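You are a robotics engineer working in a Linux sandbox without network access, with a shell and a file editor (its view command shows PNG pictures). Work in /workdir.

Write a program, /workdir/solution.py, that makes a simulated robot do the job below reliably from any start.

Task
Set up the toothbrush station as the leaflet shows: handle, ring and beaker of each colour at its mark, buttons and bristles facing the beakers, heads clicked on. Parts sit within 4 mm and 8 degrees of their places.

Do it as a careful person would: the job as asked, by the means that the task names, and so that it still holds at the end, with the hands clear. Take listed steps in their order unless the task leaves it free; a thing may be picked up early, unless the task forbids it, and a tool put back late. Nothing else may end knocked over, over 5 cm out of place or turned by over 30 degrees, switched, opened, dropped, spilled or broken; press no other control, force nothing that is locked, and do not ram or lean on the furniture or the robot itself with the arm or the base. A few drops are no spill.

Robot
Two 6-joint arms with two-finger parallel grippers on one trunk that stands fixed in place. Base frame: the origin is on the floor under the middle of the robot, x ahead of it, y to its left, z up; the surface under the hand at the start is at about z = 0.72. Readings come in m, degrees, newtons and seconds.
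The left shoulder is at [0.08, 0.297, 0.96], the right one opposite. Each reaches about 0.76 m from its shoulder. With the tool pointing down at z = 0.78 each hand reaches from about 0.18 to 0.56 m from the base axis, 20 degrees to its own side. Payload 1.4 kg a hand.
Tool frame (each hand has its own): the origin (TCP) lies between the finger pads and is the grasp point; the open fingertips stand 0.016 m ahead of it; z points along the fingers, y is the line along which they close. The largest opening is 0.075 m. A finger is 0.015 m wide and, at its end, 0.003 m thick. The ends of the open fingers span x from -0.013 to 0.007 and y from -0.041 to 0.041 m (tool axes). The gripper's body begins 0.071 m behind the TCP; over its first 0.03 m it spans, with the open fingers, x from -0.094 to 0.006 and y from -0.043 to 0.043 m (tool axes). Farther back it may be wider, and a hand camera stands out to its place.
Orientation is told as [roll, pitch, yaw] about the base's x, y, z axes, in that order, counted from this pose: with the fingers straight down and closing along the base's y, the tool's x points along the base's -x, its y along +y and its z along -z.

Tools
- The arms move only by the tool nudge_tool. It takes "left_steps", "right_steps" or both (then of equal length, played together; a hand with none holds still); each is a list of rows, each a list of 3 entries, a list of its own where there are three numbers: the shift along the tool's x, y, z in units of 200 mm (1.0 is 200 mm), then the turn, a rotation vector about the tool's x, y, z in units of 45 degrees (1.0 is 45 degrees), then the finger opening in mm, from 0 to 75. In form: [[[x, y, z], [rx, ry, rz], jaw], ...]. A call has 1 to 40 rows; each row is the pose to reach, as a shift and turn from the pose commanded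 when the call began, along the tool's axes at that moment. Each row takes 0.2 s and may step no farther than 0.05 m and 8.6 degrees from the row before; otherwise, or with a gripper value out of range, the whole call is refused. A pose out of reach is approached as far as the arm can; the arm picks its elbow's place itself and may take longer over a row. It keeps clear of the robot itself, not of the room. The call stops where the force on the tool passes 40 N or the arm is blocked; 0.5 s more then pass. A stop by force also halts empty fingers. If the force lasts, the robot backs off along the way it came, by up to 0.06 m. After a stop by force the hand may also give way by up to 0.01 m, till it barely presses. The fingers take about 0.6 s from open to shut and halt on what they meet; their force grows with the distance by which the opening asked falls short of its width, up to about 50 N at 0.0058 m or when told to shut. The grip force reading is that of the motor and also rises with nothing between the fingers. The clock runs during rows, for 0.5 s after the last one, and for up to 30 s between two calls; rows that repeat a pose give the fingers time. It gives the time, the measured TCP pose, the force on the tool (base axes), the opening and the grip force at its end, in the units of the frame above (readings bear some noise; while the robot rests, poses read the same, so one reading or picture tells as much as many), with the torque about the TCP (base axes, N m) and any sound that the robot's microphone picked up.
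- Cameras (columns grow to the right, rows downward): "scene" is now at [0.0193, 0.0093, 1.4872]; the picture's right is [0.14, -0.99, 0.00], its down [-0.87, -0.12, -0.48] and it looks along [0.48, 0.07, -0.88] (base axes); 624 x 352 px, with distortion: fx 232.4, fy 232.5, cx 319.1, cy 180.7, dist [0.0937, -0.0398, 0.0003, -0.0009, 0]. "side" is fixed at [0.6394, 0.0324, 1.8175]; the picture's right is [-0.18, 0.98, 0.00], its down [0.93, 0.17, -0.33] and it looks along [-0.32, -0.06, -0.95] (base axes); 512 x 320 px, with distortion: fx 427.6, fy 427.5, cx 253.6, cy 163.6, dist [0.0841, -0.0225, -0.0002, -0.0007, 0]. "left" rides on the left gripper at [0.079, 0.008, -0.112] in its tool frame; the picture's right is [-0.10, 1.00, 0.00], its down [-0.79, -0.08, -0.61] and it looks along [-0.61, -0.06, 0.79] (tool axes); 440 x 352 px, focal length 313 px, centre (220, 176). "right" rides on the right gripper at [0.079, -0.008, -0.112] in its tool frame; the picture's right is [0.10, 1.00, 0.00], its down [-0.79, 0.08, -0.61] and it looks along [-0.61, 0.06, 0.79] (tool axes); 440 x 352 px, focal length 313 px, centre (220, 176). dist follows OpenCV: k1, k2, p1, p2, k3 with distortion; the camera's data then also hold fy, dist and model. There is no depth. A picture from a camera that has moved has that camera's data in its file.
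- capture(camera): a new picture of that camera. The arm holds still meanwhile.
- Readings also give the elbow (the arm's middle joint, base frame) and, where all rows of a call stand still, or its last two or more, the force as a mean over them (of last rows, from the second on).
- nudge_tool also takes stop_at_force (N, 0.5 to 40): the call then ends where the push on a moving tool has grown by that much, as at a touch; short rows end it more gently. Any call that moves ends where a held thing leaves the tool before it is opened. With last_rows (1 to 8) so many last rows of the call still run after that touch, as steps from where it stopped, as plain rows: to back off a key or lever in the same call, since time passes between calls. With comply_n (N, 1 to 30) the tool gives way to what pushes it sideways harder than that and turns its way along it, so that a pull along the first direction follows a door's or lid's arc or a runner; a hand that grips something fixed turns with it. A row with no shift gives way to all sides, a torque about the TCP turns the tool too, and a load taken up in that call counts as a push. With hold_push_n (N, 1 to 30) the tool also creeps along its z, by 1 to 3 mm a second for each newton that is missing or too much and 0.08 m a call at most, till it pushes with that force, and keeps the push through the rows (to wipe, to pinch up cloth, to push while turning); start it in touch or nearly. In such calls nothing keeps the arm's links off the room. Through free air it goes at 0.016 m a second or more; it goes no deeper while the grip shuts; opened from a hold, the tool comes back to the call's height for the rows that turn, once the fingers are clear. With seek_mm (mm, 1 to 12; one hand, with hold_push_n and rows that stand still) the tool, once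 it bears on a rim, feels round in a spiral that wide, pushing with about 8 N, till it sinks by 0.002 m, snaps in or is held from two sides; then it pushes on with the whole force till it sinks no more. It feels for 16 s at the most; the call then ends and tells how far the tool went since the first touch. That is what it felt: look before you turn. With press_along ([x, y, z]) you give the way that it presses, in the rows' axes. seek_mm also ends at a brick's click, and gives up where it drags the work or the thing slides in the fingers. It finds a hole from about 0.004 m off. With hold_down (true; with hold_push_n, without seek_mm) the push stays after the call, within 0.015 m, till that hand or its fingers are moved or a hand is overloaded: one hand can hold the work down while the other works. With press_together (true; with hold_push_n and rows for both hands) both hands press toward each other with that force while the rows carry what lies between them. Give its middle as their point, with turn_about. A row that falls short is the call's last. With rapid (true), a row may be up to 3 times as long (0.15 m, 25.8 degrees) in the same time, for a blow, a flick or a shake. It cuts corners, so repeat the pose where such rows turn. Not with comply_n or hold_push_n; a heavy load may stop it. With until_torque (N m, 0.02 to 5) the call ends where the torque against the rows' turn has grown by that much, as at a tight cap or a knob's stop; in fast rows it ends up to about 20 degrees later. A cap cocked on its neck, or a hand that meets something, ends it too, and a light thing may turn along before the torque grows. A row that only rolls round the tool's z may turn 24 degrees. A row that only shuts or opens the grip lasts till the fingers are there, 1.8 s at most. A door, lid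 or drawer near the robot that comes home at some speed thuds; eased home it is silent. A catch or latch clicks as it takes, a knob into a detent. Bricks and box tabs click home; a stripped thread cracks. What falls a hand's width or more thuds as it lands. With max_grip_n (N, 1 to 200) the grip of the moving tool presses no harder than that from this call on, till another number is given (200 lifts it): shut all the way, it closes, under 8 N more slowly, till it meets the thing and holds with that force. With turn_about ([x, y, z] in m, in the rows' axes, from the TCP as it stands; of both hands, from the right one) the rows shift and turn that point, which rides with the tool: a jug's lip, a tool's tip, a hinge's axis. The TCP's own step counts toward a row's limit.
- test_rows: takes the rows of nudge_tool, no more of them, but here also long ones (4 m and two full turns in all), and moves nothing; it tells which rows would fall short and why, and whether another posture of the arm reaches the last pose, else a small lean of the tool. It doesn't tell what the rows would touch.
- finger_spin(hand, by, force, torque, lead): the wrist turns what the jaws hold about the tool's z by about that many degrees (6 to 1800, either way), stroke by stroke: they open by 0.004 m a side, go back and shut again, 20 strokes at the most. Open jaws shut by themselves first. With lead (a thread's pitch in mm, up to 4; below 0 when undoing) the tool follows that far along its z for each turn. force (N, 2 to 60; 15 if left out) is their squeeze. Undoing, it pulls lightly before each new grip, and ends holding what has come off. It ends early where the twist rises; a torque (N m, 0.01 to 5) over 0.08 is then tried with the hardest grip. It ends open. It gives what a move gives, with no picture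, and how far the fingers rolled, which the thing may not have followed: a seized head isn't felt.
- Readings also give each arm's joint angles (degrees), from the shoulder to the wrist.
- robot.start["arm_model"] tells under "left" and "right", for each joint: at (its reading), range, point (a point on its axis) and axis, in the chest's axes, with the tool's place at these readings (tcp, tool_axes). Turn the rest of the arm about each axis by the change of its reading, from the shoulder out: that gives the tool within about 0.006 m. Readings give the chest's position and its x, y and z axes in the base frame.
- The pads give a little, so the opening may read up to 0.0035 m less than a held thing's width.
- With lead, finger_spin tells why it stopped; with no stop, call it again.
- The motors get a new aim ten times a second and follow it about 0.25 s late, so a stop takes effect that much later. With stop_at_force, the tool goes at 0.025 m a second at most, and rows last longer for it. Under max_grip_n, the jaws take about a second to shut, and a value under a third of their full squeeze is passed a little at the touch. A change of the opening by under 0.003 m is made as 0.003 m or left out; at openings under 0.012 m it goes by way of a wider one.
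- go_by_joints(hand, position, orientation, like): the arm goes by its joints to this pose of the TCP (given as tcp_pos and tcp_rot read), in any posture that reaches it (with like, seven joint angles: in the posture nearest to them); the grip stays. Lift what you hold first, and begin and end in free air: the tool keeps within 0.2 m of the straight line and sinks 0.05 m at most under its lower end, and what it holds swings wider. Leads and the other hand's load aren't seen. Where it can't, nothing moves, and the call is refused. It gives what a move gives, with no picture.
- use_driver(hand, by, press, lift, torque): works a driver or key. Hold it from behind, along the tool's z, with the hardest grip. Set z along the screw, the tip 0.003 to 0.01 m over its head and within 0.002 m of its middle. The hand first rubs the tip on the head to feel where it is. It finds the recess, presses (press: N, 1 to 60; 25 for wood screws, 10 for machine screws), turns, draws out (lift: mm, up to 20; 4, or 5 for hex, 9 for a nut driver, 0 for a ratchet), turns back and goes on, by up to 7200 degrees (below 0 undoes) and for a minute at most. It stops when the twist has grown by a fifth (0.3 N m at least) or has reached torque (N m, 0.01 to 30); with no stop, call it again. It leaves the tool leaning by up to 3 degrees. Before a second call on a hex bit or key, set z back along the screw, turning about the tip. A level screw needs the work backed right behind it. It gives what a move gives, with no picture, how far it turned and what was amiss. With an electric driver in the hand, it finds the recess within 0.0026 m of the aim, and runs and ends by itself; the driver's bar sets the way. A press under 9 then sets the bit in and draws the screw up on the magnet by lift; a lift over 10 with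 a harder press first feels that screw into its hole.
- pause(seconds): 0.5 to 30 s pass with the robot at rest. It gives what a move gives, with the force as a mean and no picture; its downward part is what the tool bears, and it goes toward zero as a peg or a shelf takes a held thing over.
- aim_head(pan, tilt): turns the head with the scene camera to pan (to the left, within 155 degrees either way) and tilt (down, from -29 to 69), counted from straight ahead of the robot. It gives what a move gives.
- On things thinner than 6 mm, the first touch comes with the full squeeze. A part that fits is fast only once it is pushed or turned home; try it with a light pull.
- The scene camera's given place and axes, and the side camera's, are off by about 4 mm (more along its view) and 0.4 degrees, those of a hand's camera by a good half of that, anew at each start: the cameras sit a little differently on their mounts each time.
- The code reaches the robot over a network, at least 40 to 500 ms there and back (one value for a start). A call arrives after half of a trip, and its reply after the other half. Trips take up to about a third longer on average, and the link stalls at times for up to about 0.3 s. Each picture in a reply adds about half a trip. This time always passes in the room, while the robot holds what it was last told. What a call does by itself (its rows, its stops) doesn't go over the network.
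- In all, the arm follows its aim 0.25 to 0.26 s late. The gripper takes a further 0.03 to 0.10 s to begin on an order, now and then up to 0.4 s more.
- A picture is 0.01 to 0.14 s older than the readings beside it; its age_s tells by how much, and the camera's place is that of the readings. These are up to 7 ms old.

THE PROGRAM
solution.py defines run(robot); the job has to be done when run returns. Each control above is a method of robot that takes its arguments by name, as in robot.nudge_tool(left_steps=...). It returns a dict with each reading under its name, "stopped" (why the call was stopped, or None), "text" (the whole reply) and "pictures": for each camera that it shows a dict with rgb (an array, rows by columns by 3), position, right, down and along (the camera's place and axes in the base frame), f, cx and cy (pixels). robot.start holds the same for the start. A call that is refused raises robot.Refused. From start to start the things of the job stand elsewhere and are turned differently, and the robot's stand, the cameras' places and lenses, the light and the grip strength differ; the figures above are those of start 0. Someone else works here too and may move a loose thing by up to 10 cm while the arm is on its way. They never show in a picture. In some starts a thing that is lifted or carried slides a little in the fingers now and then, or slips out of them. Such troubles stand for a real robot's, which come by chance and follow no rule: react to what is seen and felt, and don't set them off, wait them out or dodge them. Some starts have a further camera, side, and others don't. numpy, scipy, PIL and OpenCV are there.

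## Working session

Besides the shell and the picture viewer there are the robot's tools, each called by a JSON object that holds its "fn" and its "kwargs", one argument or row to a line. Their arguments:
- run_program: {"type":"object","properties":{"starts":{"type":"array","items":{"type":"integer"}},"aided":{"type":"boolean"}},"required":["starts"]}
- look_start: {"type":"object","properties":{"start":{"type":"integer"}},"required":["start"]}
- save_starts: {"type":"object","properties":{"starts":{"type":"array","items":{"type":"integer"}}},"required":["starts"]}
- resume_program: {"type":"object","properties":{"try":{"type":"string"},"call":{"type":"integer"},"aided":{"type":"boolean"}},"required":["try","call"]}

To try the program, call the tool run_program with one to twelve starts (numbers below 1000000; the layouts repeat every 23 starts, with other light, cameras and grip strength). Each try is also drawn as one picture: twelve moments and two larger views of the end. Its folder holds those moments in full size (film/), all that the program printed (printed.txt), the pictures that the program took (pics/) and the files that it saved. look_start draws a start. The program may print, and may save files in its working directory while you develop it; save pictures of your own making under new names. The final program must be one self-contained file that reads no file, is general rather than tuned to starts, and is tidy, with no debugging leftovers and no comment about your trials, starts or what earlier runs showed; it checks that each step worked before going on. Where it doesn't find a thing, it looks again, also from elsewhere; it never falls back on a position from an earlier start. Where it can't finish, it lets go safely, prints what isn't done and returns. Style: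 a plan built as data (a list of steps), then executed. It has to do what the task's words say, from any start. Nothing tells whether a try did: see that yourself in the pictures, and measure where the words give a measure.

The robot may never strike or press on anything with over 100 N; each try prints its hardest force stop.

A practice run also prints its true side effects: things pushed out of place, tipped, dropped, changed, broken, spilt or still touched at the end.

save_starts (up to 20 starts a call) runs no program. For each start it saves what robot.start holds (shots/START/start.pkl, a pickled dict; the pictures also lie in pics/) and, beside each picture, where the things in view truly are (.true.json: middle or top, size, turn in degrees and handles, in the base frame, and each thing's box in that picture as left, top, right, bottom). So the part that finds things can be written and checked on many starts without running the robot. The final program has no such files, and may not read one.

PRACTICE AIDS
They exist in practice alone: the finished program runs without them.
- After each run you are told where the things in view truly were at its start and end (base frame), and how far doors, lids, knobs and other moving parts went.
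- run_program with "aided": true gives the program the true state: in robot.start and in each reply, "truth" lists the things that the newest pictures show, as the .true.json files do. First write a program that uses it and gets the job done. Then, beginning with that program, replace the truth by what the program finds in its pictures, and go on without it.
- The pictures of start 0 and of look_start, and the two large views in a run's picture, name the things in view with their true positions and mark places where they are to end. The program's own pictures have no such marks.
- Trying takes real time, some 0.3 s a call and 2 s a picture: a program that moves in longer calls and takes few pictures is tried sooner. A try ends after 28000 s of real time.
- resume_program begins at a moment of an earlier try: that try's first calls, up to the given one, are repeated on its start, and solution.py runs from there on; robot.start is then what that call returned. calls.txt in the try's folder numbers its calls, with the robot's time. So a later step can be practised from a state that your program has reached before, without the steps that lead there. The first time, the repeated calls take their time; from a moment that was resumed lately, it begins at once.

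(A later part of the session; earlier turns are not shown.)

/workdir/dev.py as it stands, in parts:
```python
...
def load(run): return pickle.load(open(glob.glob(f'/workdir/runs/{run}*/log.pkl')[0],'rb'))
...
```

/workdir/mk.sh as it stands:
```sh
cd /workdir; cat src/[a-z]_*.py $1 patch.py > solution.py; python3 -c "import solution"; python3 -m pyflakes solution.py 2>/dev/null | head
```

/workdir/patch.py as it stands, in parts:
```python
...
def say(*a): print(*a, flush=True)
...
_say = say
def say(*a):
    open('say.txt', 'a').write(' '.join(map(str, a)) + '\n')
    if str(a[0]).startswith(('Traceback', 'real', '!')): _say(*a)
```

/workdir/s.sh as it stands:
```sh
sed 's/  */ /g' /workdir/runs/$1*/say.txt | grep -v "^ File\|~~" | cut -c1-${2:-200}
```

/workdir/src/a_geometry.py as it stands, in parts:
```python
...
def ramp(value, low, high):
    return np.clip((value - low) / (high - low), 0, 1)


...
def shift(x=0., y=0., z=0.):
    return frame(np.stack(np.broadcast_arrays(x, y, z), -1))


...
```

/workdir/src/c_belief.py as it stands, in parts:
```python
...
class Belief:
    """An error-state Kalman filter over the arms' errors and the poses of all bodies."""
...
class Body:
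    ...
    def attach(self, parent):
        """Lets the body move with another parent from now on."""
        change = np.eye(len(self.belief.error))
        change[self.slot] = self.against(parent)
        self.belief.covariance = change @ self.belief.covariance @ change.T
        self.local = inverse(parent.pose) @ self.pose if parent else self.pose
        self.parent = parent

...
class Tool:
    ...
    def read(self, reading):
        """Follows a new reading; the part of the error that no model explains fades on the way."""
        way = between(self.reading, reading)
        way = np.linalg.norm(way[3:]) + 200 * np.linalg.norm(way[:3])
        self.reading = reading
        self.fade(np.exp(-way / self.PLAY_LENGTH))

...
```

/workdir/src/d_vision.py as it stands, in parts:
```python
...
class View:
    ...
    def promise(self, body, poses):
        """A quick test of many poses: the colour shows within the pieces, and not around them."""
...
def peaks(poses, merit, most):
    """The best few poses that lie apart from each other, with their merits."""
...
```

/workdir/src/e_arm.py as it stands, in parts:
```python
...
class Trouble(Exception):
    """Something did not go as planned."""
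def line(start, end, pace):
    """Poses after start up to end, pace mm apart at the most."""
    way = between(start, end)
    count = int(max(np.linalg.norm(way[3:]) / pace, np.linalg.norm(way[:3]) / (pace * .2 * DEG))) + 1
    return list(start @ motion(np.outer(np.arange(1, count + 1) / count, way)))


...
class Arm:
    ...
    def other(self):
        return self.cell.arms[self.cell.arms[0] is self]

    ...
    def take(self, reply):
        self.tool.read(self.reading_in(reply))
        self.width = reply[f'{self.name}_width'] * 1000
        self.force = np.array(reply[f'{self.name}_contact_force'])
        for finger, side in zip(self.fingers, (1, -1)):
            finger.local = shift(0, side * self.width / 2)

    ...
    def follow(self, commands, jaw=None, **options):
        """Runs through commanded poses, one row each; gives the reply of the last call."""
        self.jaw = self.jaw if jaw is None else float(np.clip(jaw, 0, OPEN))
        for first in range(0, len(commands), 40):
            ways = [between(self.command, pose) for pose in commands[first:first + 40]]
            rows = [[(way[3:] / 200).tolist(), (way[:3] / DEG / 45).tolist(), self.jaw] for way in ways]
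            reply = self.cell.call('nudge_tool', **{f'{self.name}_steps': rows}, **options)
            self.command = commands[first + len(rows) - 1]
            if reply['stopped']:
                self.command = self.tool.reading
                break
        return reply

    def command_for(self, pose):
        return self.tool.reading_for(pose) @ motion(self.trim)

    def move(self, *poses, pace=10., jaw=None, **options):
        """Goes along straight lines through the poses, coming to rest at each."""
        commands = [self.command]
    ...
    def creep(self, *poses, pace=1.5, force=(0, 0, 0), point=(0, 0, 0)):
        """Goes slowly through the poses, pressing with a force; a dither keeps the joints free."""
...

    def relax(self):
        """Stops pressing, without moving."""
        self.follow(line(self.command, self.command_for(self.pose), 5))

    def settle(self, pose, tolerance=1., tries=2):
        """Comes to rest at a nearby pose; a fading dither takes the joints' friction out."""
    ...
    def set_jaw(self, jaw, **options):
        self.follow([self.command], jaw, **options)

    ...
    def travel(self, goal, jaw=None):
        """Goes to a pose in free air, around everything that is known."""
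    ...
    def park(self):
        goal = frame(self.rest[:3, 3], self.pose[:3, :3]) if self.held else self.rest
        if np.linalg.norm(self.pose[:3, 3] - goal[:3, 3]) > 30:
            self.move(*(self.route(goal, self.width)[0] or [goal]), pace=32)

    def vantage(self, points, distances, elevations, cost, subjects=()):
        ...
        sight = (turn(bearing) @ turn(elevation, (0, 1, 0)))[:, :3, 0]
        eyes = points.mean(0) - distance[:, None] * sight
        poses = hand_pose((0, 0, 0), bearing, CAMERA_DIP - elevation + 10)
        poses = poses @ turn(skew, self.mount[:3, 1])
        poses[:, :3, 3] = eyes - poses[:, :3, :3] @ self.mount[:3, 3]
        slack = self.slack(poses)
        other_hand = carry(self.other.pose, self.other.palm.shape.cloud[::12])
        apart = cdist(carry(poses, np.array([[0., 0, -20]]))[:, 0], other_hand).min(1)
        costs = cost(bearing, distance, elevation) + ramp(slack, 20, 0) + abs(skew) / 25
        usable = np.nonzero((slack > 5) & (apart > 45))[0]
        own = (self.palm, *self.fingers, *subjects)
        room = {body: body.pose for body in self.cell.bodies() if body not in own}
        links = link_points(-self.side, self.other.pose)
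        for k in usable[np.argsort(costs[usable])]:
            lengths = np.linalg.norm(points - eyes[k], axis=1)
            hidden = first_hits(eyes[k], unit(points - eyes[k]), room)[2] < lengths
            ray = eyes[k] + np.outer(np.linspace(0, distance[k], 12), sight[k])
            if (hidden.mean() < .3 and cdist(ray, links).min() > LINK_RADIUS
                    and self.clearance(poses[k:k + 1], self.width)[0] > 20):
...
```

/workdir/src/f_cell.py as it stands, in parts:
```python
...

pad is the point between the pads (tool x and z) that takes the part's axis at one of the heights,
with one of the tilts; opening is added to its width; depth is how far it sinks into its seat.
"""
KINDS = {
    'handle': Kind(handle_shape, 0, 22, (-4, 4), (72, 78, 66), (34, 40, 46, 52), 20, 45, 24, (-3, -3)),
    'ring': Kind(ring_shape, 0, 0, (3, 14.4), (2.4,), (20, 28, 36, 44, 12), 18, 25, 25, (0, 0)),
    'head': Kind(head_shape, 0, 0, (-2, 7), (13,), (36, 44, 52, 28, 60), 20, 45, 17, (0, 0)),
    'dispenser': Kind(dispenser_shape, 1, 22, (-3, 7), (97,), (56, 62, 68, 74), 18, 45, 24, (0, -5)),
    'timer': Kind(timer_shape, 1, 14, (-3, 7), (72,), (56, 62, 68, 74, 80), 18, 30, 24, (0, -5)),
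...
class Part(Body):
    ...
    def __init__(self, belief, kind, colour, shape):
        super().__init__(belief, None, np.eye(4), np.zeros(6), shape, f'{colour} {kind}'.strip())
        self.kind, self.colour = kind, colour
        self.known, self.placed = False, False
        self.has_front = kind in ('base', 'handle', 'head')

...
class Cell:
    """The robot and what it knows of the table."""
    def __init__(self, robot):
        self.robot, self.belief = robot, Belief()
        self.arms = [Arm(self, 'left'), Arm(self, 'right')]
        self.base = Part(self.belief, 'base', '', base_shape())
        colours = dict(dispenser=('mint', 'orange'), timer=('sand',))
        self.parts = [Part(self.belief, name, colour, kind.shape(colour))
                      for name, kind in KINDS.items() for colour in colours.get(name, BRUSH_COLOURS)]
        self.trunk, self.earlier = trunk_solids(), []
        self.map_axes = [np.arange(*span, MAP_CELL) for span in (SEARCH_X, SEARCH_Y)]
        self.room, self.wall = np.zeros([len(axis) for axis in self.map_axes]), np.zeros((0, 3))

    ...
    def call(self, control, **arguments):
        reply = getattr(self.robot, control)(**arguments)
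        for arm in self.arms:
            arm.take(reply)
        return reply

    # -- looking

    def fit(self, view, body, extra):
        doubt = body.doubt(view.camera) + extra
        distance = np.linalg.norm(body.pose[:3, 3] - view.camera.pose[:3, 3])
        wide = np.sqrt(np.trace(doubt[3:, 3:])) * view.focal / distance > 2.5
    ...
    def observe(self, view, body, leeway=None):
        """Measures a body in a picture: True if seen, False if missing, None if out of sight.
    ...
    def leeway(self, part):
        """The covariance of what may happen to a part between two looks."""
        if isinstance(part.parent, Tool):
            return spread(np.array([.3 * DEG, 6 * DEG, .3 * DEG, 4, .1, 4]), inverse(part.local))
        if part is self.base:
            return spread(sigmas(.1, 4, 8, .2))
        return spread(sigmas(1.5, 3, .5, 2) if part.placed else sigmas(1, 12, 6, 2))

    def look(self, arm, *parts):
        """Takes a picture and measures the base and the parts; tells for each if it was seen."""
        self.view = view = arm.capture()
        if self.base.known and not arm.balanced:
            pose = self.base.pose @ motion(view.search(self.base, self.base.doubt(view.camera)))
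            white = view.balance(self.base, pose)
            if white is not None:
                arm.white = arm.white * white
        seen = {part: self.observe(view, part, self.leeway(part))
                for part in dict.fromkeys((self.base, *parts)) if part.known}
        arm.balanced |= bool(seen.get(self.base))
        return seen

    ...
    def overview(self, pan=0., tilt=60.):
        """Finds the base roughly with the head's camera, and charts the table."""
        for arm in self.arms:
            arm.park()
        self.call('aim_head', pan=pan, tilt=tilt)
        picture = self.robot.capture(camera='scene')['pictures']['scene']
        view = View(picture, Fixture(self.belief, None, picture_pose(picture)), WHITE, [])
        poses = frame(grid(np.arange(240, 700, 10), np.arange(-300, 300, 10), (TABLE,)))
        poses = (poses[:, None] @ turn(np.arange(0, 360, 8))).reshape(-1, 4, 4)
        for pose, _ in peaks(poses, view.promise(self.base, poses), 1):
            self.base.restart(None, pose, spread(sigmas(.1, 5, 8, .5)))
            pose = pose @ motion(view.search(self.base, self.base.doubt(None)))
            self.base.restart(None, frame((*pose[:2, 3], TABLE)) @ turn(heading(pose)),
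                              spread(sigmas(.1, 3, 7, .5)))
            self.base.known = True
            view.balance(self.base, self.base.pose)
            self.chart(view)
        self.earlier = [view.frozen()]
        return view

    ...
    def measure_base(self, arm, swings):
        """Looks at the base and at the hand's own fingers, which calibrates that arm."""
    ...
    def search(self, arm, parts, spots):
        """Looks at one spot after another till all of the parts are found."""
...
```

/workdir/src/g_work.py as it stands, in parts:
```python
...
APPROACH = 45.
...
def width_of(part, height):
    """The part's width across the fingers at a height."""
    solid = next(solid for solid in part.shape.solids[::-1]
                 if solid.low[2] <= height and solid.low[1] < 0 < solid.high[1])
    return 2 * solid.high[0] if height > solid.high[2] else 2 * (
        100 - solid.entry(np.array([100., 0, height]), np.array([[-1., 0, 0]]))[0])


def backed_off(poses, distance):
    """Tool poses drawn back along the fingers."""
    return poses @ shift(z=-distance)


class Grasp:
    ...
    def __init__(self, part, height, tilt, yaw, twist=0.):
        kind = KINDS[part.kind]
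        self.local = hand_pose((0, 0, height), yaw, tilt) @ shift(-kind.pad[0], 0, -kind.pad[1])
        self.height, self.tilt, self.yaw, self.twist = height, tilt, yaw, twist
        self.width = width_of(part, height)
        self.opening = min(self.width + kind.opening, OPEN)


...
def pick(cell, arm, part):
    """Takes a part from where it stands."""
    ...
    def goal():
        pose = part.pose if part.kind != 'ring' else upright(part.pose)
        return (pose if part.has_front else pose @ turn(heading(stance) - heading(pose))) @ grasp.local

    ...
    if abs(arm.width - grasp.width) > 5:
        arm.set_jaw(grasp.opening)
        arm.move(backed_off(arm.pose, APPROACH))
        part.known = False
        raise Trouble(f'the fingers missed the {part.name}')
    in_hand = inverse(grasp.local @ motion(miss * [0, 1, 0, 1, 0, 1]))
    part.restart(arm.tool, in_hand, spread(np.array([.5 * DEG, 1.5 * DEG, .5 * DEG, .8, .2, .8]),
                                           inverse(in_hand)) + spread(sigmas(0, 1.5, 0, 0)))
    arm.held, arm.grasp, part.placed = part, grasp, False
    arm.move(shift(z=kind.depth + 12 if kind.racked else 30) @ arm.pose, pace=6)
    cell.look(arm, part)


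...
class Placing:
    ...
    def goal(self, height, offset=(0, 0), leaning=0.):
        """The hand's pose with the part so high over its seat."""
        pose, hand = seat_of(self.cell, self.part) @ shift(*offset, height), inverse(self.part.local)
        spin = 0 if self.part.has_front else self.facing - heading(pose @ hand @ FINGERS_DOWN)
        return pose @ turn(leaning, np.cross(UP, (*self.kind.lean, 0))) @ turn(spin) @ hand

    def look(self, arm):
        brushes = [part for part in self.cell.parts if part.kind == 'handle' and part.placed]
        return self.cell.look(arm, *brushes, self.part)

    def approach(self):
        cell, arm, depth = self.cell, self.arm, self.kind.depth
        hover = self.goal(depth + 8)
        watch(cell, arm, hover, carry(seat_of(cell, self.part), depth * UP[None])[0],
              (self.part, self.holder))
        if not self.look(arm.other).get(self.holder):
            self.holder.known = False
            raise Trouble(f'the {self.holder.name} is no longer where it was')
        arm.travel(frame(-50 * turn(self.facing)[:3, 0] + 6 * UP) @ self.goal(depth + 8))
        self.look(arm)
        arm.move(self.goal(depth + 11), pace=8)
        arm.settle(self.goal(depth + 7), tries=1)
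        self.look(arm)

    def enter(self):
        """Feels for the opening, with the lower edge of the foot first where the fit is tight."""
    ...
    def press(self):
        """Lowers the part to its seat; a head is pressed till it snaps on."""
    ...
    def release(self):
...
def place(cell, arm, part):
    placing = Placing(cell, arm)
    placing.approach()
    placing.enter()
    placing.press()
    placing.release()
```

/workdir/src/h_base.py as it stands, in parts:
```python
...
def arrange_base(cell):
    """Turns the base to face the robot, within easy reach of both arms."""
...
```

View /workdir/start0/pics/000_scene.png

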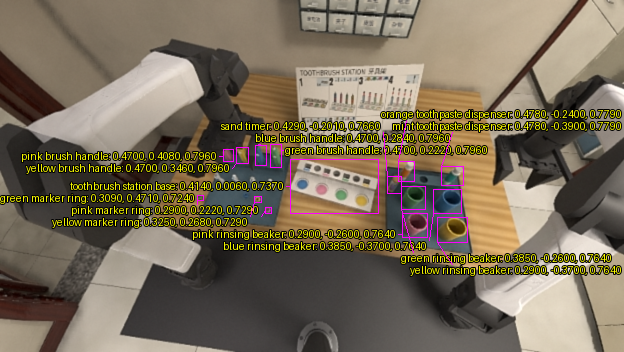

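```bash
cd /workdir; cat > src/i_plan.py <<'EOF'
# ---------------------------------------------------------------------------- the job

ATTEMPTS = 5
TRAY_SPOTS = ((500, 310), (350, 310), (600, 310), (400, 420), (400, 220), (520, 430), (520, 200),
              (290, 400), (290, 230))

Step = collections.namedtuple('Step', 'title action subjects')


def find_base(cell):
    """Finds the base with the head's camera, and measures it with the free hands' cameras."""
    for pan in (0, 20, -20):
        cell.overview(pan)
        seen = []
        for arm in cell.arms:
            if cell.base.known and not arm.held:
                seen.append(cell.measure_base(arm, (0, 45)))
                arm.park()
        cell.base.known = any(seen)
        if cell.base.known:
            return
    raise Trouble('the base is not to be seen')


def find_parts(cell):
    """Looks over the trays on both sides of the base for all parts that are not known."""
    for hand, arm in enumerate(cell.arms):
        parts = [part for part in cell.parts if KINDS[part.kind].hand == hand]
        cell.search(arm, parts, [(x, cell.base.pose[1, 3] + arm.side * y) for x, y in TRAY_SPOTS])
        arm.park()


def find_again(cell, arm, part):
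    """Looks for a part round the place where it was last seen, then all over its tray."""
    spots = [part.pose[:2, 3] + offset for offset in ((0, 0), (-70, 0), (70, 0))]
    spots += [(x, cell.base.pose[1, 3] + arm.side * y) for x, y in TRAY_SPOTS]
    arm.other.park()
    if not cell.search(arm, [part], spots):
        raise Trouble(f'the {part.name} is not to be seen')


def set_up_base(cell):
    if not cell.base.known:
        find_base(cell)
    arrange_base(cell)


def install(cell, part):
    """Brings a part to its seat, from whatever state an earlier attempt has left."""
    arm = cell.arms[KINDS[part.kind].hand]
    if not cell.base.known:
        set_up_base(cell)
    if arm.held is not part:
        if not part.known:
            find_again(cell, arm, part)
        pick(cell, arm, part)
    place(cell, arm, part)


def put_back(arm):
    """Returns the held part to where it was taken from."""
    arm.travel(shift(z=40) @ arm.grasp.origin)
    arm.creep(arm.grasp.origin, pace=3)
    part, arm.held = arm.held, None
    arm.set_jaw(arm.grasp.opening)
    part.attach(None)
    arm.move(backed_off(arm.pose, APPROACH), pace=8)


def clear_hands(cell):
    for arm in cell.arms:
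        arm.park()


def make_plan(cell):
    """The leaflet's steps: base, handles, rings, heads, dispensers and timer, beakers."""
    return [Step('find the base', find_base, ()),
            Step('find the parts', find_parts, ()),
            Step('turn the base to the front', set_up_base, ()),
            *(Step(f'set in the {part.name}', install, (part,)) for part in cell.parts),
            Step('clear the hands', clear_hands, ())]


def carry_out(cell, step):
    """Tries a step several times, each time a little differently; gives what stood in the way."""
    for cell.attempt in range(ATTEMPTS):
        say('==', step.title, cell.attempt, f'{cell.time:.0f}s')
        try:
            step.action(cell, *step.subjects)
            return None
        except (Trouble, cell.robot.Refused) as trouble:
            reason = str(trouble)
            say('!', step.title, reason, f'#{cell.robot.n}')
    for arm in cell.arms:
        if arm.held:
            with contextlib.suppress(Trouble):
                put_back(arm)
    return reason


def run(robot):
    cell = Cell(robot)
    for step in make_plan(cell):
        reason = carry_out(cell, step)
        if reason:
            print(f'Not done: {step.title} ({reason})')
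EOF
python3 - <<'EOF'
import re
p='/workdir/src/e_arm.py'; s=open(p).read()
s=s.replace("""            if reply['stopped']:
                self.command = self.tool.reading
                break
        return reply
""","""            if reply['stopped']:
                self.command = self.tool.reading
                break
        if self.held and self.width < self.grasp.width - 6:
            part, self.held = self.held, None
            part.attach(None)
            part.known = False
            raise Trouble(f'the {part.name} slipped out of the fingers')
        return reply
""")
s=s.replace("""        costs = cost(bearing, distance, elevation) + ramp(slack, 20, 0) + abs(skew) / 25
""","""        costs = cost(bearing, distance, elevation) + ramp(slack, 20, 0) + abs(skew) / 25
        costs += self.cell.whim(len(costs))
""")
s=s.replace('''    def relax(self):
        """Stops pressing, without moving."""
        self.follow(line(self.command, self.command_for(self.pose), 5))

''','')
open(p,'w').write(s)
p='/workdir/src/f_cell.py'; s=open(p).read()
s=s.replace("""        self.robot, self.belief = robot, Belief()
""","""        self.robot, self.belief, self.attempt = robot, Belief(), 0
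        self.time = 0
""")
s=s.replace("""            arm.take(reply)
        return reply
""",'''            arm.take(reply)
        self.time = reply['time_s']
        return reply

    def whim(self, count):
        """Random costs that make a repeated attempt choose other poses than the one before."""
        return np.random.default_rng(self.attempt).normal(size=count) * .6 * (self.attempt > 0)
''')
s=s.replace("""        self.known, self.placed = False, False""","""        self.known, self.placed = False, False""")
s=s.replace("""        seen = {part: self.observe(view, part, self.leeway(part))
                for part in dict.fromkeys((self.base, *parts)) if part.known}
        arm.balanced |= bool(seen.get(self.base))""","""        seen = {part: self.observe(view, part, self.leeway(part)) if part.known else None
                for part in dict.fromkeys((self.base, *parts))}
        arm.balanced |= bool(seen[self.base])""")
s=s.replace("""        for pose, _ in peaks(poses, view.promise(self.base, poses), 1):""","""        self.base.known = False
        for pose, _ in peaks(poses, view.promise(self.base, poses), 1):""")
s=s.replace("""    pad is the point between the pads (tool x and z) that takes the part's axis at one of the heights,
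with one of the tilts; opening is added to its width; depth is how far it sinks into its seat.
""","")
s=s.replace("""pad is the point between the pads (tool x and z) that takes the part's axis at one of the heights,
with one of the tilts; opening is added to its width; depth is how far it sinks into its seat.
""","""hand is 0 for the left and 1 for the right; racked is the height up to which its rack hides it.
pad is the point between the pads (tool x and z) that takes the part's axis at one of the heights,
with one of the tilts; opening is added to its width, and squeeze is the grip's force. depth is how
far it sinks into its seat, and lean (degrees toward x and y) is how it is tipped to enter.
""")
open(p,'w').write(s)
p='/workdir/src/g_work.py'; s=open(p).read()
s=s.replace("""    arm.held, arm.grasp, part.placed = part, grasp, False
""","""    arm.held, arm.grasp, grasp.origin, part.placed = part, grasp, arm.pose, False
""")
s=s.replace("""        self.width = width_of(part, height)
""","""        self.width, self.origin = width_of(part, height), None
""")
s=s.replace("""        if not self.look(arm.other).get(self.holder):
            self.holder.known = False
            raise Trouble(f'the {self.holder.name} is no longer where it was')
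""","""        if not self.look(arm.other)[self.holder]:
            cell.base.known = False
            raise Trouble(f'the {self.holder.name} is no longer where it was')
""")
s=s.replace("""        brushes = [part for part in self.cell.parts if part.kind == 'handle' and part.placed]
        return self.cell.look(arm, *brushes, self.part)""","""        brushes = [part for part in self.cell.parts if part.kind == 'handle' and part.placed]
        return self.cell.look(arm, *brushes, self.holder, self.part)""")
s=s.replace("""    placing.approach()
    placing.enter()
    placing.press()
    placing.release()""","""    placing.approach()
    try:
        placing.enter()
        placing.press()
    except Trouble:
        if arm.held:
            arm.move(placing.goal(placing.kind.depth + 15), pace=4)
        raise
    placing.release()""")
open(p,'w').write(s)
p='/workdir/patch.py'; s=open(p).read()
s=s.replace("""    if str(a[0]).startswith(('Traceback', 'real', '!')): _say(*a)""","""    if str(a[0]).startswith(('Traceback', 'real', '!')): _say(*a)
_co = carry_out
def carry_out(cell, step):
    NOTE[0] = step.title; return _co(cell, step)""")
open(p,'w').write(s)
EOF
sh mk.sh; python3 - <<'EOF'
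import pickle
L=pickle.load(open('/workdir/layouts.pkl','rb'))
for k in range(23):
    t=L[k]; b=[v for n,v in t.items() if 'base' in n][0]
    print(k,len(t),[round(x*1e3) for x in b['centre'][:2]],b['yaw'])
EOF
grep -n "time_s" -r start0/pics/*.json | head -2; nproc
```

```text
0 16 [414, 6] -100.0
1 16 [380, -3] -121.0
2 16 [360, -54] -42.0
3 16 [532, 45] 61.0
4 16 [410, -101] -139.0
5 16 [541, 42] -87.0
6 16 [483, -61] 75.0
7 16 [522, 10] 94.0
8 16 [514, 111] -91.0
9 16 [505, 104] -100.0
10 16 [438, 100] -80.0
11 16 [379, 76] -173.0
12 16 [545, 96] -103.0
13 16 [549, -4] -91.0
14 14 [402, 55] -83.0
15 16 [513, -54] -79.0
16 16 [484, -4] -86.0
17 16 [516, -24] 4.0
18 16 [438, -55] -90.0
19 16 [423, 49] -71.0
20 16 [466, 10] -97.0
21 16 [465, -1] -109.0
22 16 [492, -54] 118.0
2
```

{"fn": "run_program", "kwargs": {
  "starts": [0,3,7,13],
  "aided": true
}}

```text
start 0: the program ran to its end; ended at 1543 s after 691 calls; force stops 0; side effects: none; picture: runs/021_start0/film.png
truly, at the start (base frame, m): toothbrush station base middle [0.414, 0.006, 0.737], turned -100.0 degrees; blue brush handle middle [0.47, 0.284, 0.796], turned -90.0 degrees; blue marker ring middle [0.336, 0.312, 0.729], turned 57.0 degrees; pink brush handle middle [0.47, 0.408, 0.796], turned -90.0 degrees; pink marker ring middle [0.29, 0.222, 0.729], turned -90.0 degrees; green brush handle middle [0.47, 0.222, 0.796], turned -90.0 degrees; green marker ring middle [0.309, 0.471, 0.724], turned -50.0 degrees; yellow brush handle middle [0.47, 0.346, 0.796], turned -90.0 degrees; yellow marker ring middle [0.325, 0.268, 0.729], turned 18.0 degrees; blue rinsing beaker middle [0.385, -0.37, 0.764], turned -90.0 degrees; pink rinsing beaker middle [0.29, -0.26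, 0.764], turned -90.0 degrees; green rinsing beaker middle [0.385, -0.26, 0.764], turned -90.0 degrees; yellow rinsing beaker middle [0.29, -0.37, 0.764], turned -90.0 degrees; mint toothpaste dispenser middle [0.478, -0.39, 0.779], turned -90.0 degrees; sand timer middle [0.429, -0.201, 0.766], turned -154.0 degrees; orange toothpaste dispenser middle [0.478, -0.24, 0.779], turned -90.0 degrees
truly, at the end (base frame, m): toothbrush station base middle [0.414, 0.006, 0.737], turned -100.0 degrees; blue brush handle middle [0.472, 0.109, 0.801], turned -100.0 degrees; blue marker ring middle [0.471, 0.109, 0.85], turned 82.0 degrees; pink brush handle middle [0.46, 0.036, 0.801], turned -100.0 degrees; pink marker ring middle [0.46, 0.036, 0.85], turned -6.0 degrees; green brush handle middle [0.447, -0.037, 0.801], turned -100.0 degrees; green marker ring middle [0.447, -0.037, 0.85], turned -53.0 degrees; yellow brush handle middle [0.435, -0.11, 0.801], turned -100.0 degrees; yellow marker ring middle [0.435, -0.11, 0.85], turned -38.0 degrees; blue rinsing beaker middle [0.405, 0.12, 0.769], turned -119.0 degrees; pink rinsing beaker middle [0.394, 0.048, 0.769], turned -116.0 degrees; green rinsing beaker middle [0.382, -0.025, 0.769], turned -11.0 degrees; yellow rinsing beaker middle [0.369, -0.098, 0.769], turned 24.0 degrees; mint toothpaste dispenser middle [0.466, 0.072, 0.784], turned -116.0 degrees; sand timer middle [0.431, -0.201, 0.766], turned -154.0 degrees; orange toothpaste dispenser middle [0.442, -0.073, 0.784], turned -78.0 degrees
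! set in the pink ring the pink ring does not go home #198
! set in the pink head the pink head does not go home #330
! set in the pink head the pink head does not go home #350
! set in the pink head the pink head does not go home #370
! set in the pink head the pink head does not go home #390
! set in the pink head the pink head does not go home #409
Not done: set in the pink head (the pink head does not go home)
! set in the sand timer the fingers missed the sand timer #543
! set in the sand timer the fingers missed the sand timer #555
! set in the sand timer the fingers missed the sand timer #566
! set in the sand timer the fingers missed the sand timer #577
! set in the sand timer the fingers missed the sand timer #587
Not done: set in the sand timer (the fingers missed the sand timer)
real 2301s cpu 67s

start 3: the program ran to its end; ended at 1145 s after 510 calls; force stops 0; side effects: none; picture: runs/021_start3/film.png
truly, at the start (base frame, m): toothbrush station base middle [0.532, 0.045, 0.737], turned 61.0 degrees; blue brush handle middle [0.62, 0.334, 0.796], turned -90.0 degrees; blue marker ring middle [0.4, 0.42, 0.729], turned 125.0 degrees; pink brush handle middle [0.62, 0.458, 0.796], turned -90.0 degrees; pink marker ring middle [0.483, 0.262, 0.729], turned -115.0 degrees; green brush handle middle [0.62, 0.272, 0.796], turned -90.0 degrees; green marker ring middle [0.491, 0.45, 0.729], turned 93.0 degrees; yellow brush handle middle [0.62, 0.396, 0.796], turned -90.0 degrees; yellow marker ring middle [0.411, 0.328, 0.729], turned -18.0 degrees; blue rinsing beaker middle [0.526, -0.319, 0.764], turned -92.0 degrees; pink rinsing beaker middle [0.434, -0.206, 0.764], turned -92.0 degrees; green rinsing beaker middle [0.529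, -0.209, 0.764], turned -92.0 degrees; yellow rinsing beaker middle [0.431, -0.316, 0.764], turned -92.0 degrees; mint toothpaste dispenser middle [0.619, -0.341, 0.779], turned -92.0 degrees; sand timer middle [0.621, -0.267, 0.766], turned -92.0 degrees; orange toothpaste dispenser middle [0.623, -0.192, 0.779], turned -92.0 degrees
truly, at the end (base frame, m): toothbrush station base middle [0.627, 0.062, 0.737], turned 61.0 degrees; blue brush handle middle [0.623, 0.333, 0.796], turned -90.0 degrees; blue marker ring middle [0.623, 0.333, 0.845], turned 160.0 degrees; pink brush handle middle [0.623, 0.458, 0.796], turned -90.0 degrees; pink marker ring middle [0.485, 0.262, 0.729], turned -117.0 degrees; green brush handle middle [0.623, 0.272, 0.796], turned -90.0 degrees; green marker ring middle [0.623, 0.272, 0.845], turned 63.0 degrees; yellow brush handle middle [0.623, 0.396, 0.796], turned -90.0 degrees; yellow marker ring middle [0.622, 0.397, 0.845], turned 42.0 degrees; blue rinsing beaker middle [0.594, -0.064, 0.775], turned -12.0 degrees; pink rinsing beaker middle [0.4, -0.192, 0.767], turned -104.0 degrees; green rinsing beaker middle [0.529, -0.209, 0.764], turned -92.0 degrees; yellow rinsing beaker middle [0.431, -0.316, 0.764], turned -92.0 degrees; mint toothpaste dispenser middle [0.555, 0.016, 0.784], turned 23.0 degrees; sand timer middle [0.621, -0.267, 0.766], turned -92.0 degrees; orange toothpaste dispenser middle [0.627, 0.146, 0.784], turned -28.0 degrees
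 in the pink ring (the other hand finds no place to watch from)
! set in the yellow ring the yellow ring does not go home #183
! set in the yellow ring the yellow ring does not go home #199
! set in the pink head the other hand finds no place to watch from #252
! set in the pink head the other hand finds no place to watch from #252
! set in the pink head the other hand finds no place to watch from #252
! set in the pink head the other hand finds no place to watch from #252
! set in the pink head the other hand finds no place to watch from #252
Not done: set in the pink head (the other hand finds no place to watch from)
! set in the mint dispenser the base is no longer where it was #324
! set in the mint dispenser there is no clear grip on the base #333
! set in the sand timer the fingers missed the sand timer #409
! set in the sand timer the fingers missed the sand timer #421
! set in the sand timer the fingers missed the sand timer #432
! set in the sand timer the fingers missed the sand timer #443
! set in the sand timer the fingers missed the sand timer #454
Not done: set in the sand timer (the fingers missed the sand timer)
! set in the pink beaker the right hand fell short of its goal #492
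! set in the pink beaker the right hand fell short of its goal #495
! set in the pink beaker the right hand fell short of its goal #498
! set in the pink beaker the right hand fell short of its goal #501
! set in the pink beaker the right hand fell short of its goal #504
Not done: set in the pink beaker (the right hand fell short of its goal)
! set in the green beaker there is no clear grasp of the green beaker #508
! set in the green beaker there is no clear grasp of the green beaker #508
! set in the green beaker there is no clear grasp of the green beaker #508
! set in the green beaker there is no clear grasp of the green beaker #508
! set in the green beaker there is no clear grasp of the green beaker #508
Not done: set in the green beaker (there is no clear grasp of the green beaker)
! set in the yellow beaker there is no clear grasp of the yellow beaker #508
! set in the yellow beaker there is no clear grasp of the yellow beaker #508
! set in the yellow beaker there is no clear grasp of the yellow beaker #508
! set in the yellow beaker there is no clear grasp of the yellow beaker #508
! set in the yellow beaker there is no clear grasp of the yellow beaker #508
Not done: set in the yellow beaker (there is no clear grasp of the yellow beaker)
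real 1727s cpu 52s

start 7: the program ran to its end; ended at 1731 s after 739 calls; force stops 0; side effects: station head green on the floor; picture: runs/021_start7/film.png
truly, at the start (base frame, m): toothbrush station base middle [0.522, 0.01, 0.737], turned 94.0 degrees; blue brush handle middle [0.57, 0.284, 0.796], turned -90.0 degrees; blue marker ring middle [0.435, 0.332, 0.729], turned 178.0 degrees; pink brush handle middle [0.57, 0.408, 0.796], turned -90.0 degrees; pink marker ring middle [0.36, 0.242, 0.729], turned 95.0 degrees; green brush handle middle [0.57, 0.222, 0.796], turned -90.0 degrees; green marker ring middle [0.355, 0.396, 0.729], turned 22.0 degrees; yellow brush handle middle [0.57, 0.346, 0.796], turned -90.0 degrees; yellow marker ring middle [0.347, 0.305, 0.729], turned 166.0 degrees; blue rinsing beaker middle [0.475, -0.368, 0.764], turned -90.0 degrees; pink rinsing beaker middle [0.379, -0.259, 0.764], turned -90.0 degrees; green rinsing beaker middle [0.474, -0.258, 0.764], turned -90.0 degrees; yellow rinsing beaker middle [0.38, -0.369, 0.764], turned -90.0 degrees; mint toothpaste dispenser middle [0.568, -0.388, 0.779], turned -90.0 degrees; sand timer middle [0.568, -0.313, 0.766], turned -90.0 degrees; orange toothpaste dispenser middle [0.567, -0.238, 0.779], turned -90.0 degrees
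truly, at the end (base frame, m): toothbrush station base middle [0.507, 0.012, 0.737], turned -94.0 degrees; blue brush handle middle [0.556, 0.12, 0.801], turned -94.0 degrees; blue marker ring middle [0.557, 0.12, 0.85], turned 169.0 degrees; pink brush handle middle [0.55, 0.047, 0.801], turned -95.0 degrees; green brush handle middle [0.544, -0.028, 0.801], turned -94.0 degrees; green marker ring middle [0.545, -0.027, 0.85], turned 28.0 degrees; yellow brush handle middle [0.538, -0.101, 0.801], turned -94.0 degrees; yellow marker ring middle [0.538, -0.101, 0.85], turned 123.0 degrees; blue rinsing beaker middle [0.489, 0.125, 0.769], turned -63.0 degrees; pink rinsing beaker middle [0.483, 0.052, 0.769], turned -6.0 degrees; green rinsing beaker middle [0.478, -0.021, 0.769], turned 5.0 degrees; yellow rinsing beaker middle [0.472, -0.096, 0.769], turned 27.0 degrees; mint toothpaste dispenser middle [0.553, 0.084, 0.784], turned -112.0 degrees; sand timer middle [0.568, -0.313, 0.766], turned -90.0 degrees; orange toothpaste dispenser middle [0.542, -0.064, 0.784], turned -64.0 degrees; brush head middle [0.431, 0.444, 0.732], turned 177.0 degrees
! set in the yellow ring the fingers missed the yellow ring #261
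! set in the blue head the blue handle is no longer where it was #304
! set in the blue head the blue head does not go home #333
! set in the blue head the blue head does not go home #352
! set in the blue head the blue head does not go home #372
! set in the blue head the blue handle is no longer where it was #374
Not done: set in the blue head (the blue handle is no longer where it was)
! set in the green head the green head is no longer where it was #414
! set in the green head the left hand has no clear way #417
! set in the green head the left hand has no clear way #417
! set in the green head the left hand has no clear way #417
! set in the green head the left hand has no clear way #417
Not done: set in the green head (the left hand has no clear way)
! set in the yellow head the yellow head does not go home #442
! set in the yellow head the yellow head does not go home #459
! set in the yellow head the yellow head does not go home #484
! set in the yellow head the yellow head does not go home #501
! set in the yellow head the yellow head does not go home #518
Not done: set in the yellow head (the yellow head does not go home)
! set in the sand timer the fingers missed the sand timer #583
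! set in the sand timer the fingers missed the sand timer #595
! set in the sand timer the fingers missed the sand timer #607
! set in the sand timer the fingers missed the sand timer #619
! set in the sand timer the fingers missed the sand timer #631
Not done: set in the sand timer (the fingers missed the sand timer)
! set in the blue beaker the left hand fell short of its goal #643
real 2460s cpu 83s

start 13: the program ran to its end; ended at 1728 s after 696 calls; force stops 2, the hardest at 47 N; side effects: station handle green on the floor; station ring green on the floor; station head yellow on the floor; picture: runs/021_start13/film.png
truly, at the start (base frame, m): toothbrush station base middle [0.549, -0.004, 0.737], turned -91.0 degrees; blue brush handle middle [0.57, 0.284, 0.796], turned -90.0 degrees; blue marker ring middle [0.431, 0.372, 0.729], turned -99.0 degrees; pink brush handle middle [0.57, 0.408, 0.796], turned -90.0 degrees; pink marker ring middle [0.39, 0.222, 0.729], turned -90.0 degrees; green brush handle middle [0.57, 0.222, 0.796], turned -90.0 degrees; green marker ring middle [0.428, 0.421, 0.729], turned 66.0 degrees; yellow brush handle middle [0.57, 0.346, 0.796], turned -90.0 degrees; yellow marker ring middle [0.437, 0.241, 0.729], turned -43.0 degrees; blue rinsing beaker middle [0.485, -0.37, 0.764], turned -90.0 degrees; pink rinsing beaker middle [0.39, -0.26, 0.764], turned -90.0 degrees; green rinsing beaker middle [0.485, -0.26, 0.764], turned -90.0 degrees; yellow rinsing beaker middle [0.39, -0.37, 0.764], turned -90.0 degrees; mint toothpaste dispenser middle [0.578, -0.39, 0.779], turned -90.0 degrees; sand timer middle [0.578, -0.315, 0.766], turned -90.0 degrees; orange toothpaste dispenser middle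 [0.578, -0.24, 0.779], turned -90.0 degrees
truly, at the end (base frame, m): toothbrush station base middle [0.538, -0.049, 0.737], turned -93.0 degrees; blue brush handle middle [0.585, 0.059, 0.801], turned -93.0 degrees; blue marker ring middle [0.585, 0.059, 0.85], turned -112.0 degrees; pink brush handle middle [0.58, -0.014, 0.801], turned -94.0 degrees; pink marker ring middle [0.58, -0.014, 0.85], turned -17.0 degrees; green brush handle middle [-0.109, 0.578, 0.01], turned -86.0 degrees; green marker ring middle [-0.06, 0.581, 0.009], turned 93.0 degrees; yellow brush handle middle [0.572, -0.162, 0.801], turned -93.0 degrees; yellow marker ring middle [0.572, -0.162, 0.85], turned -7.0 degrees; blue rinsing beaker middle [0.484, -0.381, 0.764], turned -93.0 degrees; pink rinsing beaker middle [0.394, -0.267, 0.764], turned -93.0 degrees; green rinsing beaker middle [0.488, -0.272, 0.764], turned -93.0 degrees; yellow rinsing beaker middle [0.39, -0.369, 0.764], turned -90.0 degrees; mint toothpaste dispenser middle [0.575, -0.406, 0.779], turned -92.0 degrees; sand timer middle [0.58, -0.33, 0.766], turned -92.0 degrees; orange toothpaste dispenser middle [0.583, -0.255, 0.779], turned -93.0 degrees
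orange dispenser the left hand fell short of its goal #575
! set in the orange dispenser the left hand fell short of its goal #576
! set in the orange dispenser the left hand fell short of its goal #577
! set in the orange dispenser the left hand fell short of its goal #578
! set in the orange dispenser the left hand fell short of its goal #579
Not done: set in the orange dispenser (the left hand fell short of its goal)
! set in the sand timer the sand timer is no longer where it was #586
! set in the sand timer the fingers missed the sand timer #598
! set in the sand timer the sand timer is no longer where it was #603
! set in the sand timer the fingers missed the sand timer #615
! set in the sand timer the sand timer is no longer where it was #620
Not done: set in the sand timer (the sand timer is no longer where it was)
! set in the blue beaker the left hand fell short of its goal #630
! set in the blue beaker the left hand fell short of its goal #631
! set in the blue beaker the left hand fell short of its goal #632
! set in the blue beaker the left hand fell short of its goal #633
! set in the blue beaker the left hand fell short of its goal #634
Not done: set in the blue beaker (the left hand fell short of its goal)
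! set in the pink beaker the left hand fell short of its goal #648
! set in the pink beaker the left hand fell short of its goal #649
! set in the pink beaker the left hand fell short of its goal #650
! set in the pink beaker the left hand fell short of its goal #651
! set in the pink beaker the left hand fell short of its goal #652
Not done: set in the pink beaker (the left hand fell short of its goal)
! set in the green beaker the left hand fell short of its goal #666
! set in the green beaker the left hand fell short of its goal #667
! set in the green beaker the left hand fell short of its goal #668
! set in the green beaker the left hand fell short of its goal #669
! set in the green beaker the left hand fell short of its goal #670
Not done: set in the green beaker (the left hand fell short of its goal)
! set in the yellow beaker the left hand fell short of its goal #685
! set in the yellow beaker the left hand fell short of its goal #686
! set in the yellow beaker the left hand fell short of its goal #687
! set in the yellow beaker the left hand fell short of its goal #688
! set in the yellow beaker the left hand fell short of its goal #689
Not done: set in the yellow beaker (the left hand fell short of its goal)
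real 2527s cpu 67s
```

```bash
cd /workdir; sed -i "s/startswith(('Traceback', 'real', '!'))/startswith(('Traceback', 'real'))/" patch.py; sh s.sh 021_start0 170 | grep -v "vantage" | sed -n '1,135p'
```

```text
== find the base 0 0s
overview True [419. 10.6 720. ] -100 err [5. 4.6 0. ]
 #6 v1 L: base n809 0.93 x1 d12.7
 + finger n101 0.98 x1 d1.5; finger n101 0.98 x2 d0.8
 #8 v2 L: base n837 0.95 x0 d0.7
 + finger n100 0.98 x1 d0.1; finger n101 0.98 x0 d0.1
 #11 v3 R: base n745 0.94 x1 d9.6
 + finger n101 0.99 x1 d1.1; finger n103 0.96 x1 d0.6
 #13 v4 R: base n822 0.94 x0 d0.8
== find the parts 0 29s
 + finger n103 0.98 x0 d0.1; finger n103 0.99 x1 d0.2
 #16 v5 L: base MISS n190 0.53 x9/n191 0.52 x4 d11.2
 found blue handle [475.3 284.4 726. ] -90 err [5.3 0.4 1. ]
 found pink handle [476.4 407.9 726. ] -87 err [ 6.4 -0.1 1. ]
 found green handle [474.5 223.1 725.5] -90 err [4.5 1.1 0.5]
 found yellow handle [477.7 345.5 723.9] -91 err [ 7.7 -0.5 -1.1]
 found blue head [381.1 223.6 724.5] -90 
 #18 v6 L: base n234 0.95 x2 d4.8; blue handle n65 0.95 x0 d0.6; green handle n66 0.89 x0 d0.6; yellow handle n65 0.89 x0 d0.6; blue head n37 0.95 x0 d0.4
 found blue ring [343.2 313.2 723.7] -95 err [ 7.2 1.2 -1.3]
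 found pink ring [296.5 223.3 723.8] -90 err [ 6.5 1.3 -1.2]
 found green ring [315.7 471. 722.8] -87 err [ 6.7 -0. 2.8]
 found yellow ring [332.3 269.2 723.9] -84 err [ 7.3 1.2 -1.1]
 found pink head [381.9 284.8 724.5] -91 
 found green head [382.3 347. 724.5] -90 
 found yellow head [383. 409.3 724.2] -92 
 #21 v7 R: base n150 0.94 x1 d4.2
 found mint dispenser [ 481.5 -390.5 724.4] -89 err [ 3.5 -0.5 -0.6]
 found orange dispenser [ 482.5 -239.3 724.3] -87 err [ 4.5 0.7 -0.7]
 found sand timer [ 432.2 -200.1 724.4] -84 err [ 3.2 0.9 -0.6]
 found blue beaker [ 386.8 -368.9 726.5] -91 err [1.8 1.1 1.5]
 found green beaker [ 387.4 -259.2 726.7] -89 err [2.4 0.8 1.7]
 #23 v8 R: base n267 0.91 x0 d0.6; mint dispenser n23 0.96 x0 d0.4; orange dispenser n53 0.96 x0 d0.2; sand timer n26 1.00 x0 d0.4; blue beaker n56 0.77 x0 d0.3; green be
 found pink beaker [ 292.6 -258.5 726.1] -74 err [2.6 1.5 1.1]
 #25 v9 R: mint dispenser n37 0.97 x0 d0.7; orange dispenser n61 0.95 x0 d0.2
 #27 v10 R: mint dispenser n60 0.93 x1 d1.1; orange dispenser n69 0.96 x1 d0.7; sand timer n23 1.00 x0 d0.2; blue beaker n80 0.99 x1 d0.6; pink beaker n38 1.00 x0 d0.4; g
 found yellow beaker [ 293.4 -368.7 724. ] -94 err [ 3.4 1.3 -1. ]
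== turn the base to the front 0 53s
== set in the blue handle 0 53s
 grasp 72 34 90.0 0.0
 #30 v11 L: blue handle n147 0.93 x2 d1.8
 #33 v12 L: blue handle n197 0.88 x3 d1.5
 miss [-0.5 -0.9 -0.6] width 23.400000000000002 23.799999999823825
 #36 v13 L: blue handle n234 0.91 x2 d2.0
 #38 v14 R: base n599 1.00 x1 d1.7; blue handle n24 0.96 x2 d2.0
 #40 v15 L: base n327 0.99 x3 d2.1; blue handle n218 0.79 x0 d0.1
 #43 v16 L: base n292 1.00 x1 d0.6; blue handle n219 0.89 x0 d0.2
 #45 v17 R: base n574 0.98 x0 d0.1; blue handle n67 0.85 x6 d1.6
 above [ 1.3 1.8 29.2] rot [ 3.3 -3.2 0.3]
 peck [0. 0.] -> [ 0.6 8. 24.3] [-0.9 0.5 3.1]
 #48 v18 R: base n573 0.99 x0 d0.0; blue handle n68 0.88 x3 d0.5
 above [ 1.2 1.1 27.7] rot [ 3.3 -3. -0.1]
 peck [0. 0.] -> [ 1.2 7.3 23.9] [-1.2 1.6 0.6]
 #51 v19 R: base n570 1.00 x0 d0.2; blue handle n68 0.93 x6 d0.5
 above [ 0.8 -0.6 26.5] rot [ 2.7 -3. 0.2]
 peck [ 0. -1.] -> [ 0.4 -0.4 16.9] [-1.3 1.7 -1.2]
 down [-0.4 -0.3 0.8] [ 0.1 -0.2 1.8]
 push 2 [-0.3 -0.5 0.4] [ 0.2 0.1 -0.2] [-0.4 0.5 1.9]
 eased [ 0.2 -0.6 0.7] [-0.1 0.5 -1. ]
 #59 v20 R: base n561 1.00 x0 d0.2; blue handle n99 0.84 x1 d1.1
 left [-0.1 0.3 0. ] rot [-0. -0.1 0.3]
== set in the pink handle 0 125s
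 grasp 72 34 90.0 0.0
 #61 v21 L: pink handle n149 0.93 x1 d0.9
 #64 v22 L: pink handle n194 0.90 x2 d1.1
 miss [ 0.4 -0.3 -0.3] width 23.5 23.799999999823825
 #68 v23 L: pink handle n204 0.78 x2 d1.2
 #70 v24 R: base n711 1.00 x2 d1.3; blue handle n84 0.87 x0 d0.1; pink handle n16 0.81 x1 d1.2
 #72 v25 L: base n424 0.97 x3 d1.6; blue handle n134 0.98 x1 d0.5; pink handle n201 0.82 x0 d0.4
 #75 v26 L: base n424 0.97 x2 d1.1; blue handle n175 0.79 x5 d0.8; pink handle n204 0.80 x0 d0.1
 #77 v27 R: base n641 0.99 x0 d0.1; blue handle n30 0.80 x0 d0.1; pink handle n69 0.97 x1 d0.4
 above [ 1.4 0.5 27.2] rot [ 3. -2.9 -0.2]
 peck [0. 0.] -> [ 1.2 2.1 23.8] [-2.9 0.8 3.1]
 #81 v28 R: base n641 1.00 x0 d0.1; blue handle n31 0.68 x0/n32 0.69 x0 d0.9; pink handle n69 0.93 x1 d0.5
 above [ 1.2 1.9 28.3] rot [ 2.9 -2.9 0.1]
 peck [0. 0.] -> [ 1.2 1.8 23.1] [-4.3 3.3 2.9]
 #84 v29 R: base n641 0.99 x0 d0.0; blue handle n30 0.77 x0 d0.1; pink handle n68 0.97 x0 d0.3
 above [ 0.8 0.3 28.1] rot [ 3. -3. 0.1]
 peck [ 0. -1.] -> [-0. -0.3 15.6] [-1.9 -0.1 -0.4]
 down [-0.5 0.7 0.4] [-2. 1.7 -0.1]
 push 2 [-0.5 0.2 0.1] [0.1 0.2 0.1] [-0.3 -0.4 1.7]
 eased [-0.4 0.9 0.5] [-0.7 1. 1. ]
 #92 v30 R: base n635 0.99 x1 d0.4; blue handle n28 0.68 x0/n29 0.76 x0 d0.2; pink handle n94 0.94 x0 d0.5
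 left [-0.2 0.5 0.2] rot [0.3 0.3 0.7]
== set in the green handle 0 204s
 grasp 72 34 90.0 0.0
 #94 v31 L: base n103 0.65 x1/n76 0.69 x2 d10.7; green handle n151 0.92 x0 d0.5
 #97 v32 L: base MISS n111 0.43 x1/n67 0.54 x19 d32.4; green handle n197 0.89 x2 d0.9
 miss [-0.2 0.2 -0.2] width 23.400000000000002 23.799999999823825
 #101 v33 L: green handle n197 0.82 x1 d1.0
 #103 v34 R: base n574 0.99 x0 d0.4; blue handle n44 0.93 x0 d0.2; pink handle n84 0.92 x0 d0.2; green handle n34 0.97 x0 d0.3
 #105 v35 L: base n420 0.96 x2 d1.1; blue handle n31 1.00 x0 d0.0; pink handle n132 0.98 x1 d0.4; green handle n202 0.86 x0 d0.3
 #108 v36 L: base n393 0.96 x0 d0.4; pink handle n173 0.85 x1 d0.3; green handle n201 0.84 x0 d0.2
 #110 v37 R: base n531 0.98 x0 d0.3; blue handle n30 0.90 x0 d0.2; pink handle n30 0.93 x0 d0.1; green handle n69 0.97 x3 d0.9
 above [ 1.3 0.7 27.9] rot [ 3.1 -3. -0.2]
 peck [0. 0.] -> [ 0.5 0.1 16. ] [-0.2 1.1 0.3]
 down [-0.2 0.1 0.7] [-1.5 0. -0.2]
 push 2 [ 0.1 -0. 0.1] [ 0.3 -0.1 -0.1] [ 1.2 -0.7 1.7]
 eased [0. 0.4 0.5] [ 0.2 -0.7 -0.3]
 #118 v38 R: base n523 0.98 x0 d0.1; blue handle n29 0.86 x0 d0.1; pink handle n27 0.93 x0 d0.1; green handle n92 0.93 x6 d2.3
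 left [0.9 0.1 0.2] rot [ 0. -0.3 0.6]
== set in the yellow handle 0 261s
 grasp 72 34 90.0 0.0
 #120 v39 L: yellow handle n152 0.87 x4 d1.4
 #123 v40 L: yellow handle n192 0.91 x3 d1.3
 miss [ 0.6 0.3 -1. ] width 23.400000000000002 23.799999999823825
 #127 v41 L: yellow handle n202 0.82 x0 d0.4
 #129 v42 R: base n401 0.93 x0 d0.5; blue handle n36 0.83 x0 d0.0; pink handle n42 0.88 x0 d0.1; green handle n72 0.97 x0 d0.2
 #132 v43 L: base n233 0.98 x1 d0.6; pink handle n30 1.00 x0 d0.2; green handle n135 0.98 x2 d1.0; yellow handle n215 0.85 x2 d0.5
 #135 v44 L: base n221 0.95 x1 d0.8; green handle n178 0.69 x7/n175 0.75 x5 d1.6; yellow handle n212 0.83 x1 d0.3
 #137 v45 R: base n372 0.91 x0 d0.1; blue handle n23 0.70 x0/n23 0.74 x0 d0.3; pink handle n24 1.00 x0 d0.1; green handle n25 0.96 x0 d0.3; yellow handle n58 0.98 x4 d1.3
 above [ 2.7 0.6 27.7] rot [ 3.2 -3.1 -0. ]
 peck [0. 0.] -> [-0.7 0.6 15.7] [-1.6 2.4 -0.8]
 down [-0.7 0.3 0.3] [-0.5 0.5 0. ]
 push 2 [-0.7 -0.3 -0.4] [-0.2 -0. -0.2] [ 0.6 -1.4 1.3]
 eased [-0.6 0.2 0. ] [ 0.3 -0.4 0.3]
 #145 v46 R: base n364 0.91 x0 d0.2; blue handle n23 0.74 x0 d0.0; pink handle n22 0.95 x0 d0.0; green handle n33 0.97 x0 d0.1; yellow handle n70 0.89 x1 d1.1
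 left [-1.1 0.3 1. ] rot [ 0.3 -0.2 -1.4]
== set in the blue ring 0 324s
 grasp 2.4 36 60.0 30.0
 #147 v47 L: base n239 0.83 x1 d1.0; blue ring n35 1.00 x0 d0.8
 #150 v48 L: base n158 0.83 x0 d0.4; blue ring n41 0.98 x0 d0.2
 miss [-1.7 -0.2 -0.9] width 17.9 18.90849999981893
 #154 v49 L: base n229 0.88 x0 d0.5; blue ring n38 0.84 x3 d0.2
 #156 v50 R: blue handle n79 0.94 x1 d1.1; pink handle n59 0.85 x0 d0.2
 #158 v51 L: blue handle n109 0.96 x2 d1.1; pink handle n116 0.95 x0 d0.3; green handle n58 0.81 x2 d0.8; blue ring n37 0.86 x1 d0.4
 #161 v52 L: blue handle n88 0.91 x1 d0.7; pink handle n111 0.90 x1 d0.4; blue ring n37 0.86 x0 d0.2
 #163 v53 R: blue handle n78 0.90 x0 d0.1; pink handle n58 0.83 x0 d0.1; blue ring n12 0.67 x1/n12 0.67 x0 d1.8
 above [ 0.5 0.1 28.4] rot [ 0. 0. 29.4]
 peck [0. 0.] -> [ 0.3 0.8 16.9] [0.8 0. 0. ]
 down [-0.5 1.2 -0.1] [-0.9 0.8 1. ]
 push 2 [-0.3 0.7 -0.5] [ 0.2 -0.1 29.5] [-0.7 1. 2.5]
 eased [-0.3 1.6 0. ] [ 1.5 -0.5 0.7]
 #171 v54 R: blue handle n64 0.92 x0 d0.2; pink handle n57 0.88 x0 d0.2
 #172 v55 L: blue handle n86 0.91 x1 d0.5; pink handle n113 0.83 x1 d0.5; green handle n26 1.00 x0 d0.3; blue ring n13 1.00 x2 d1.6
 left [ 0.5 2.1 -1.2] rot [ 0.4 -0.1 29.2]
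```

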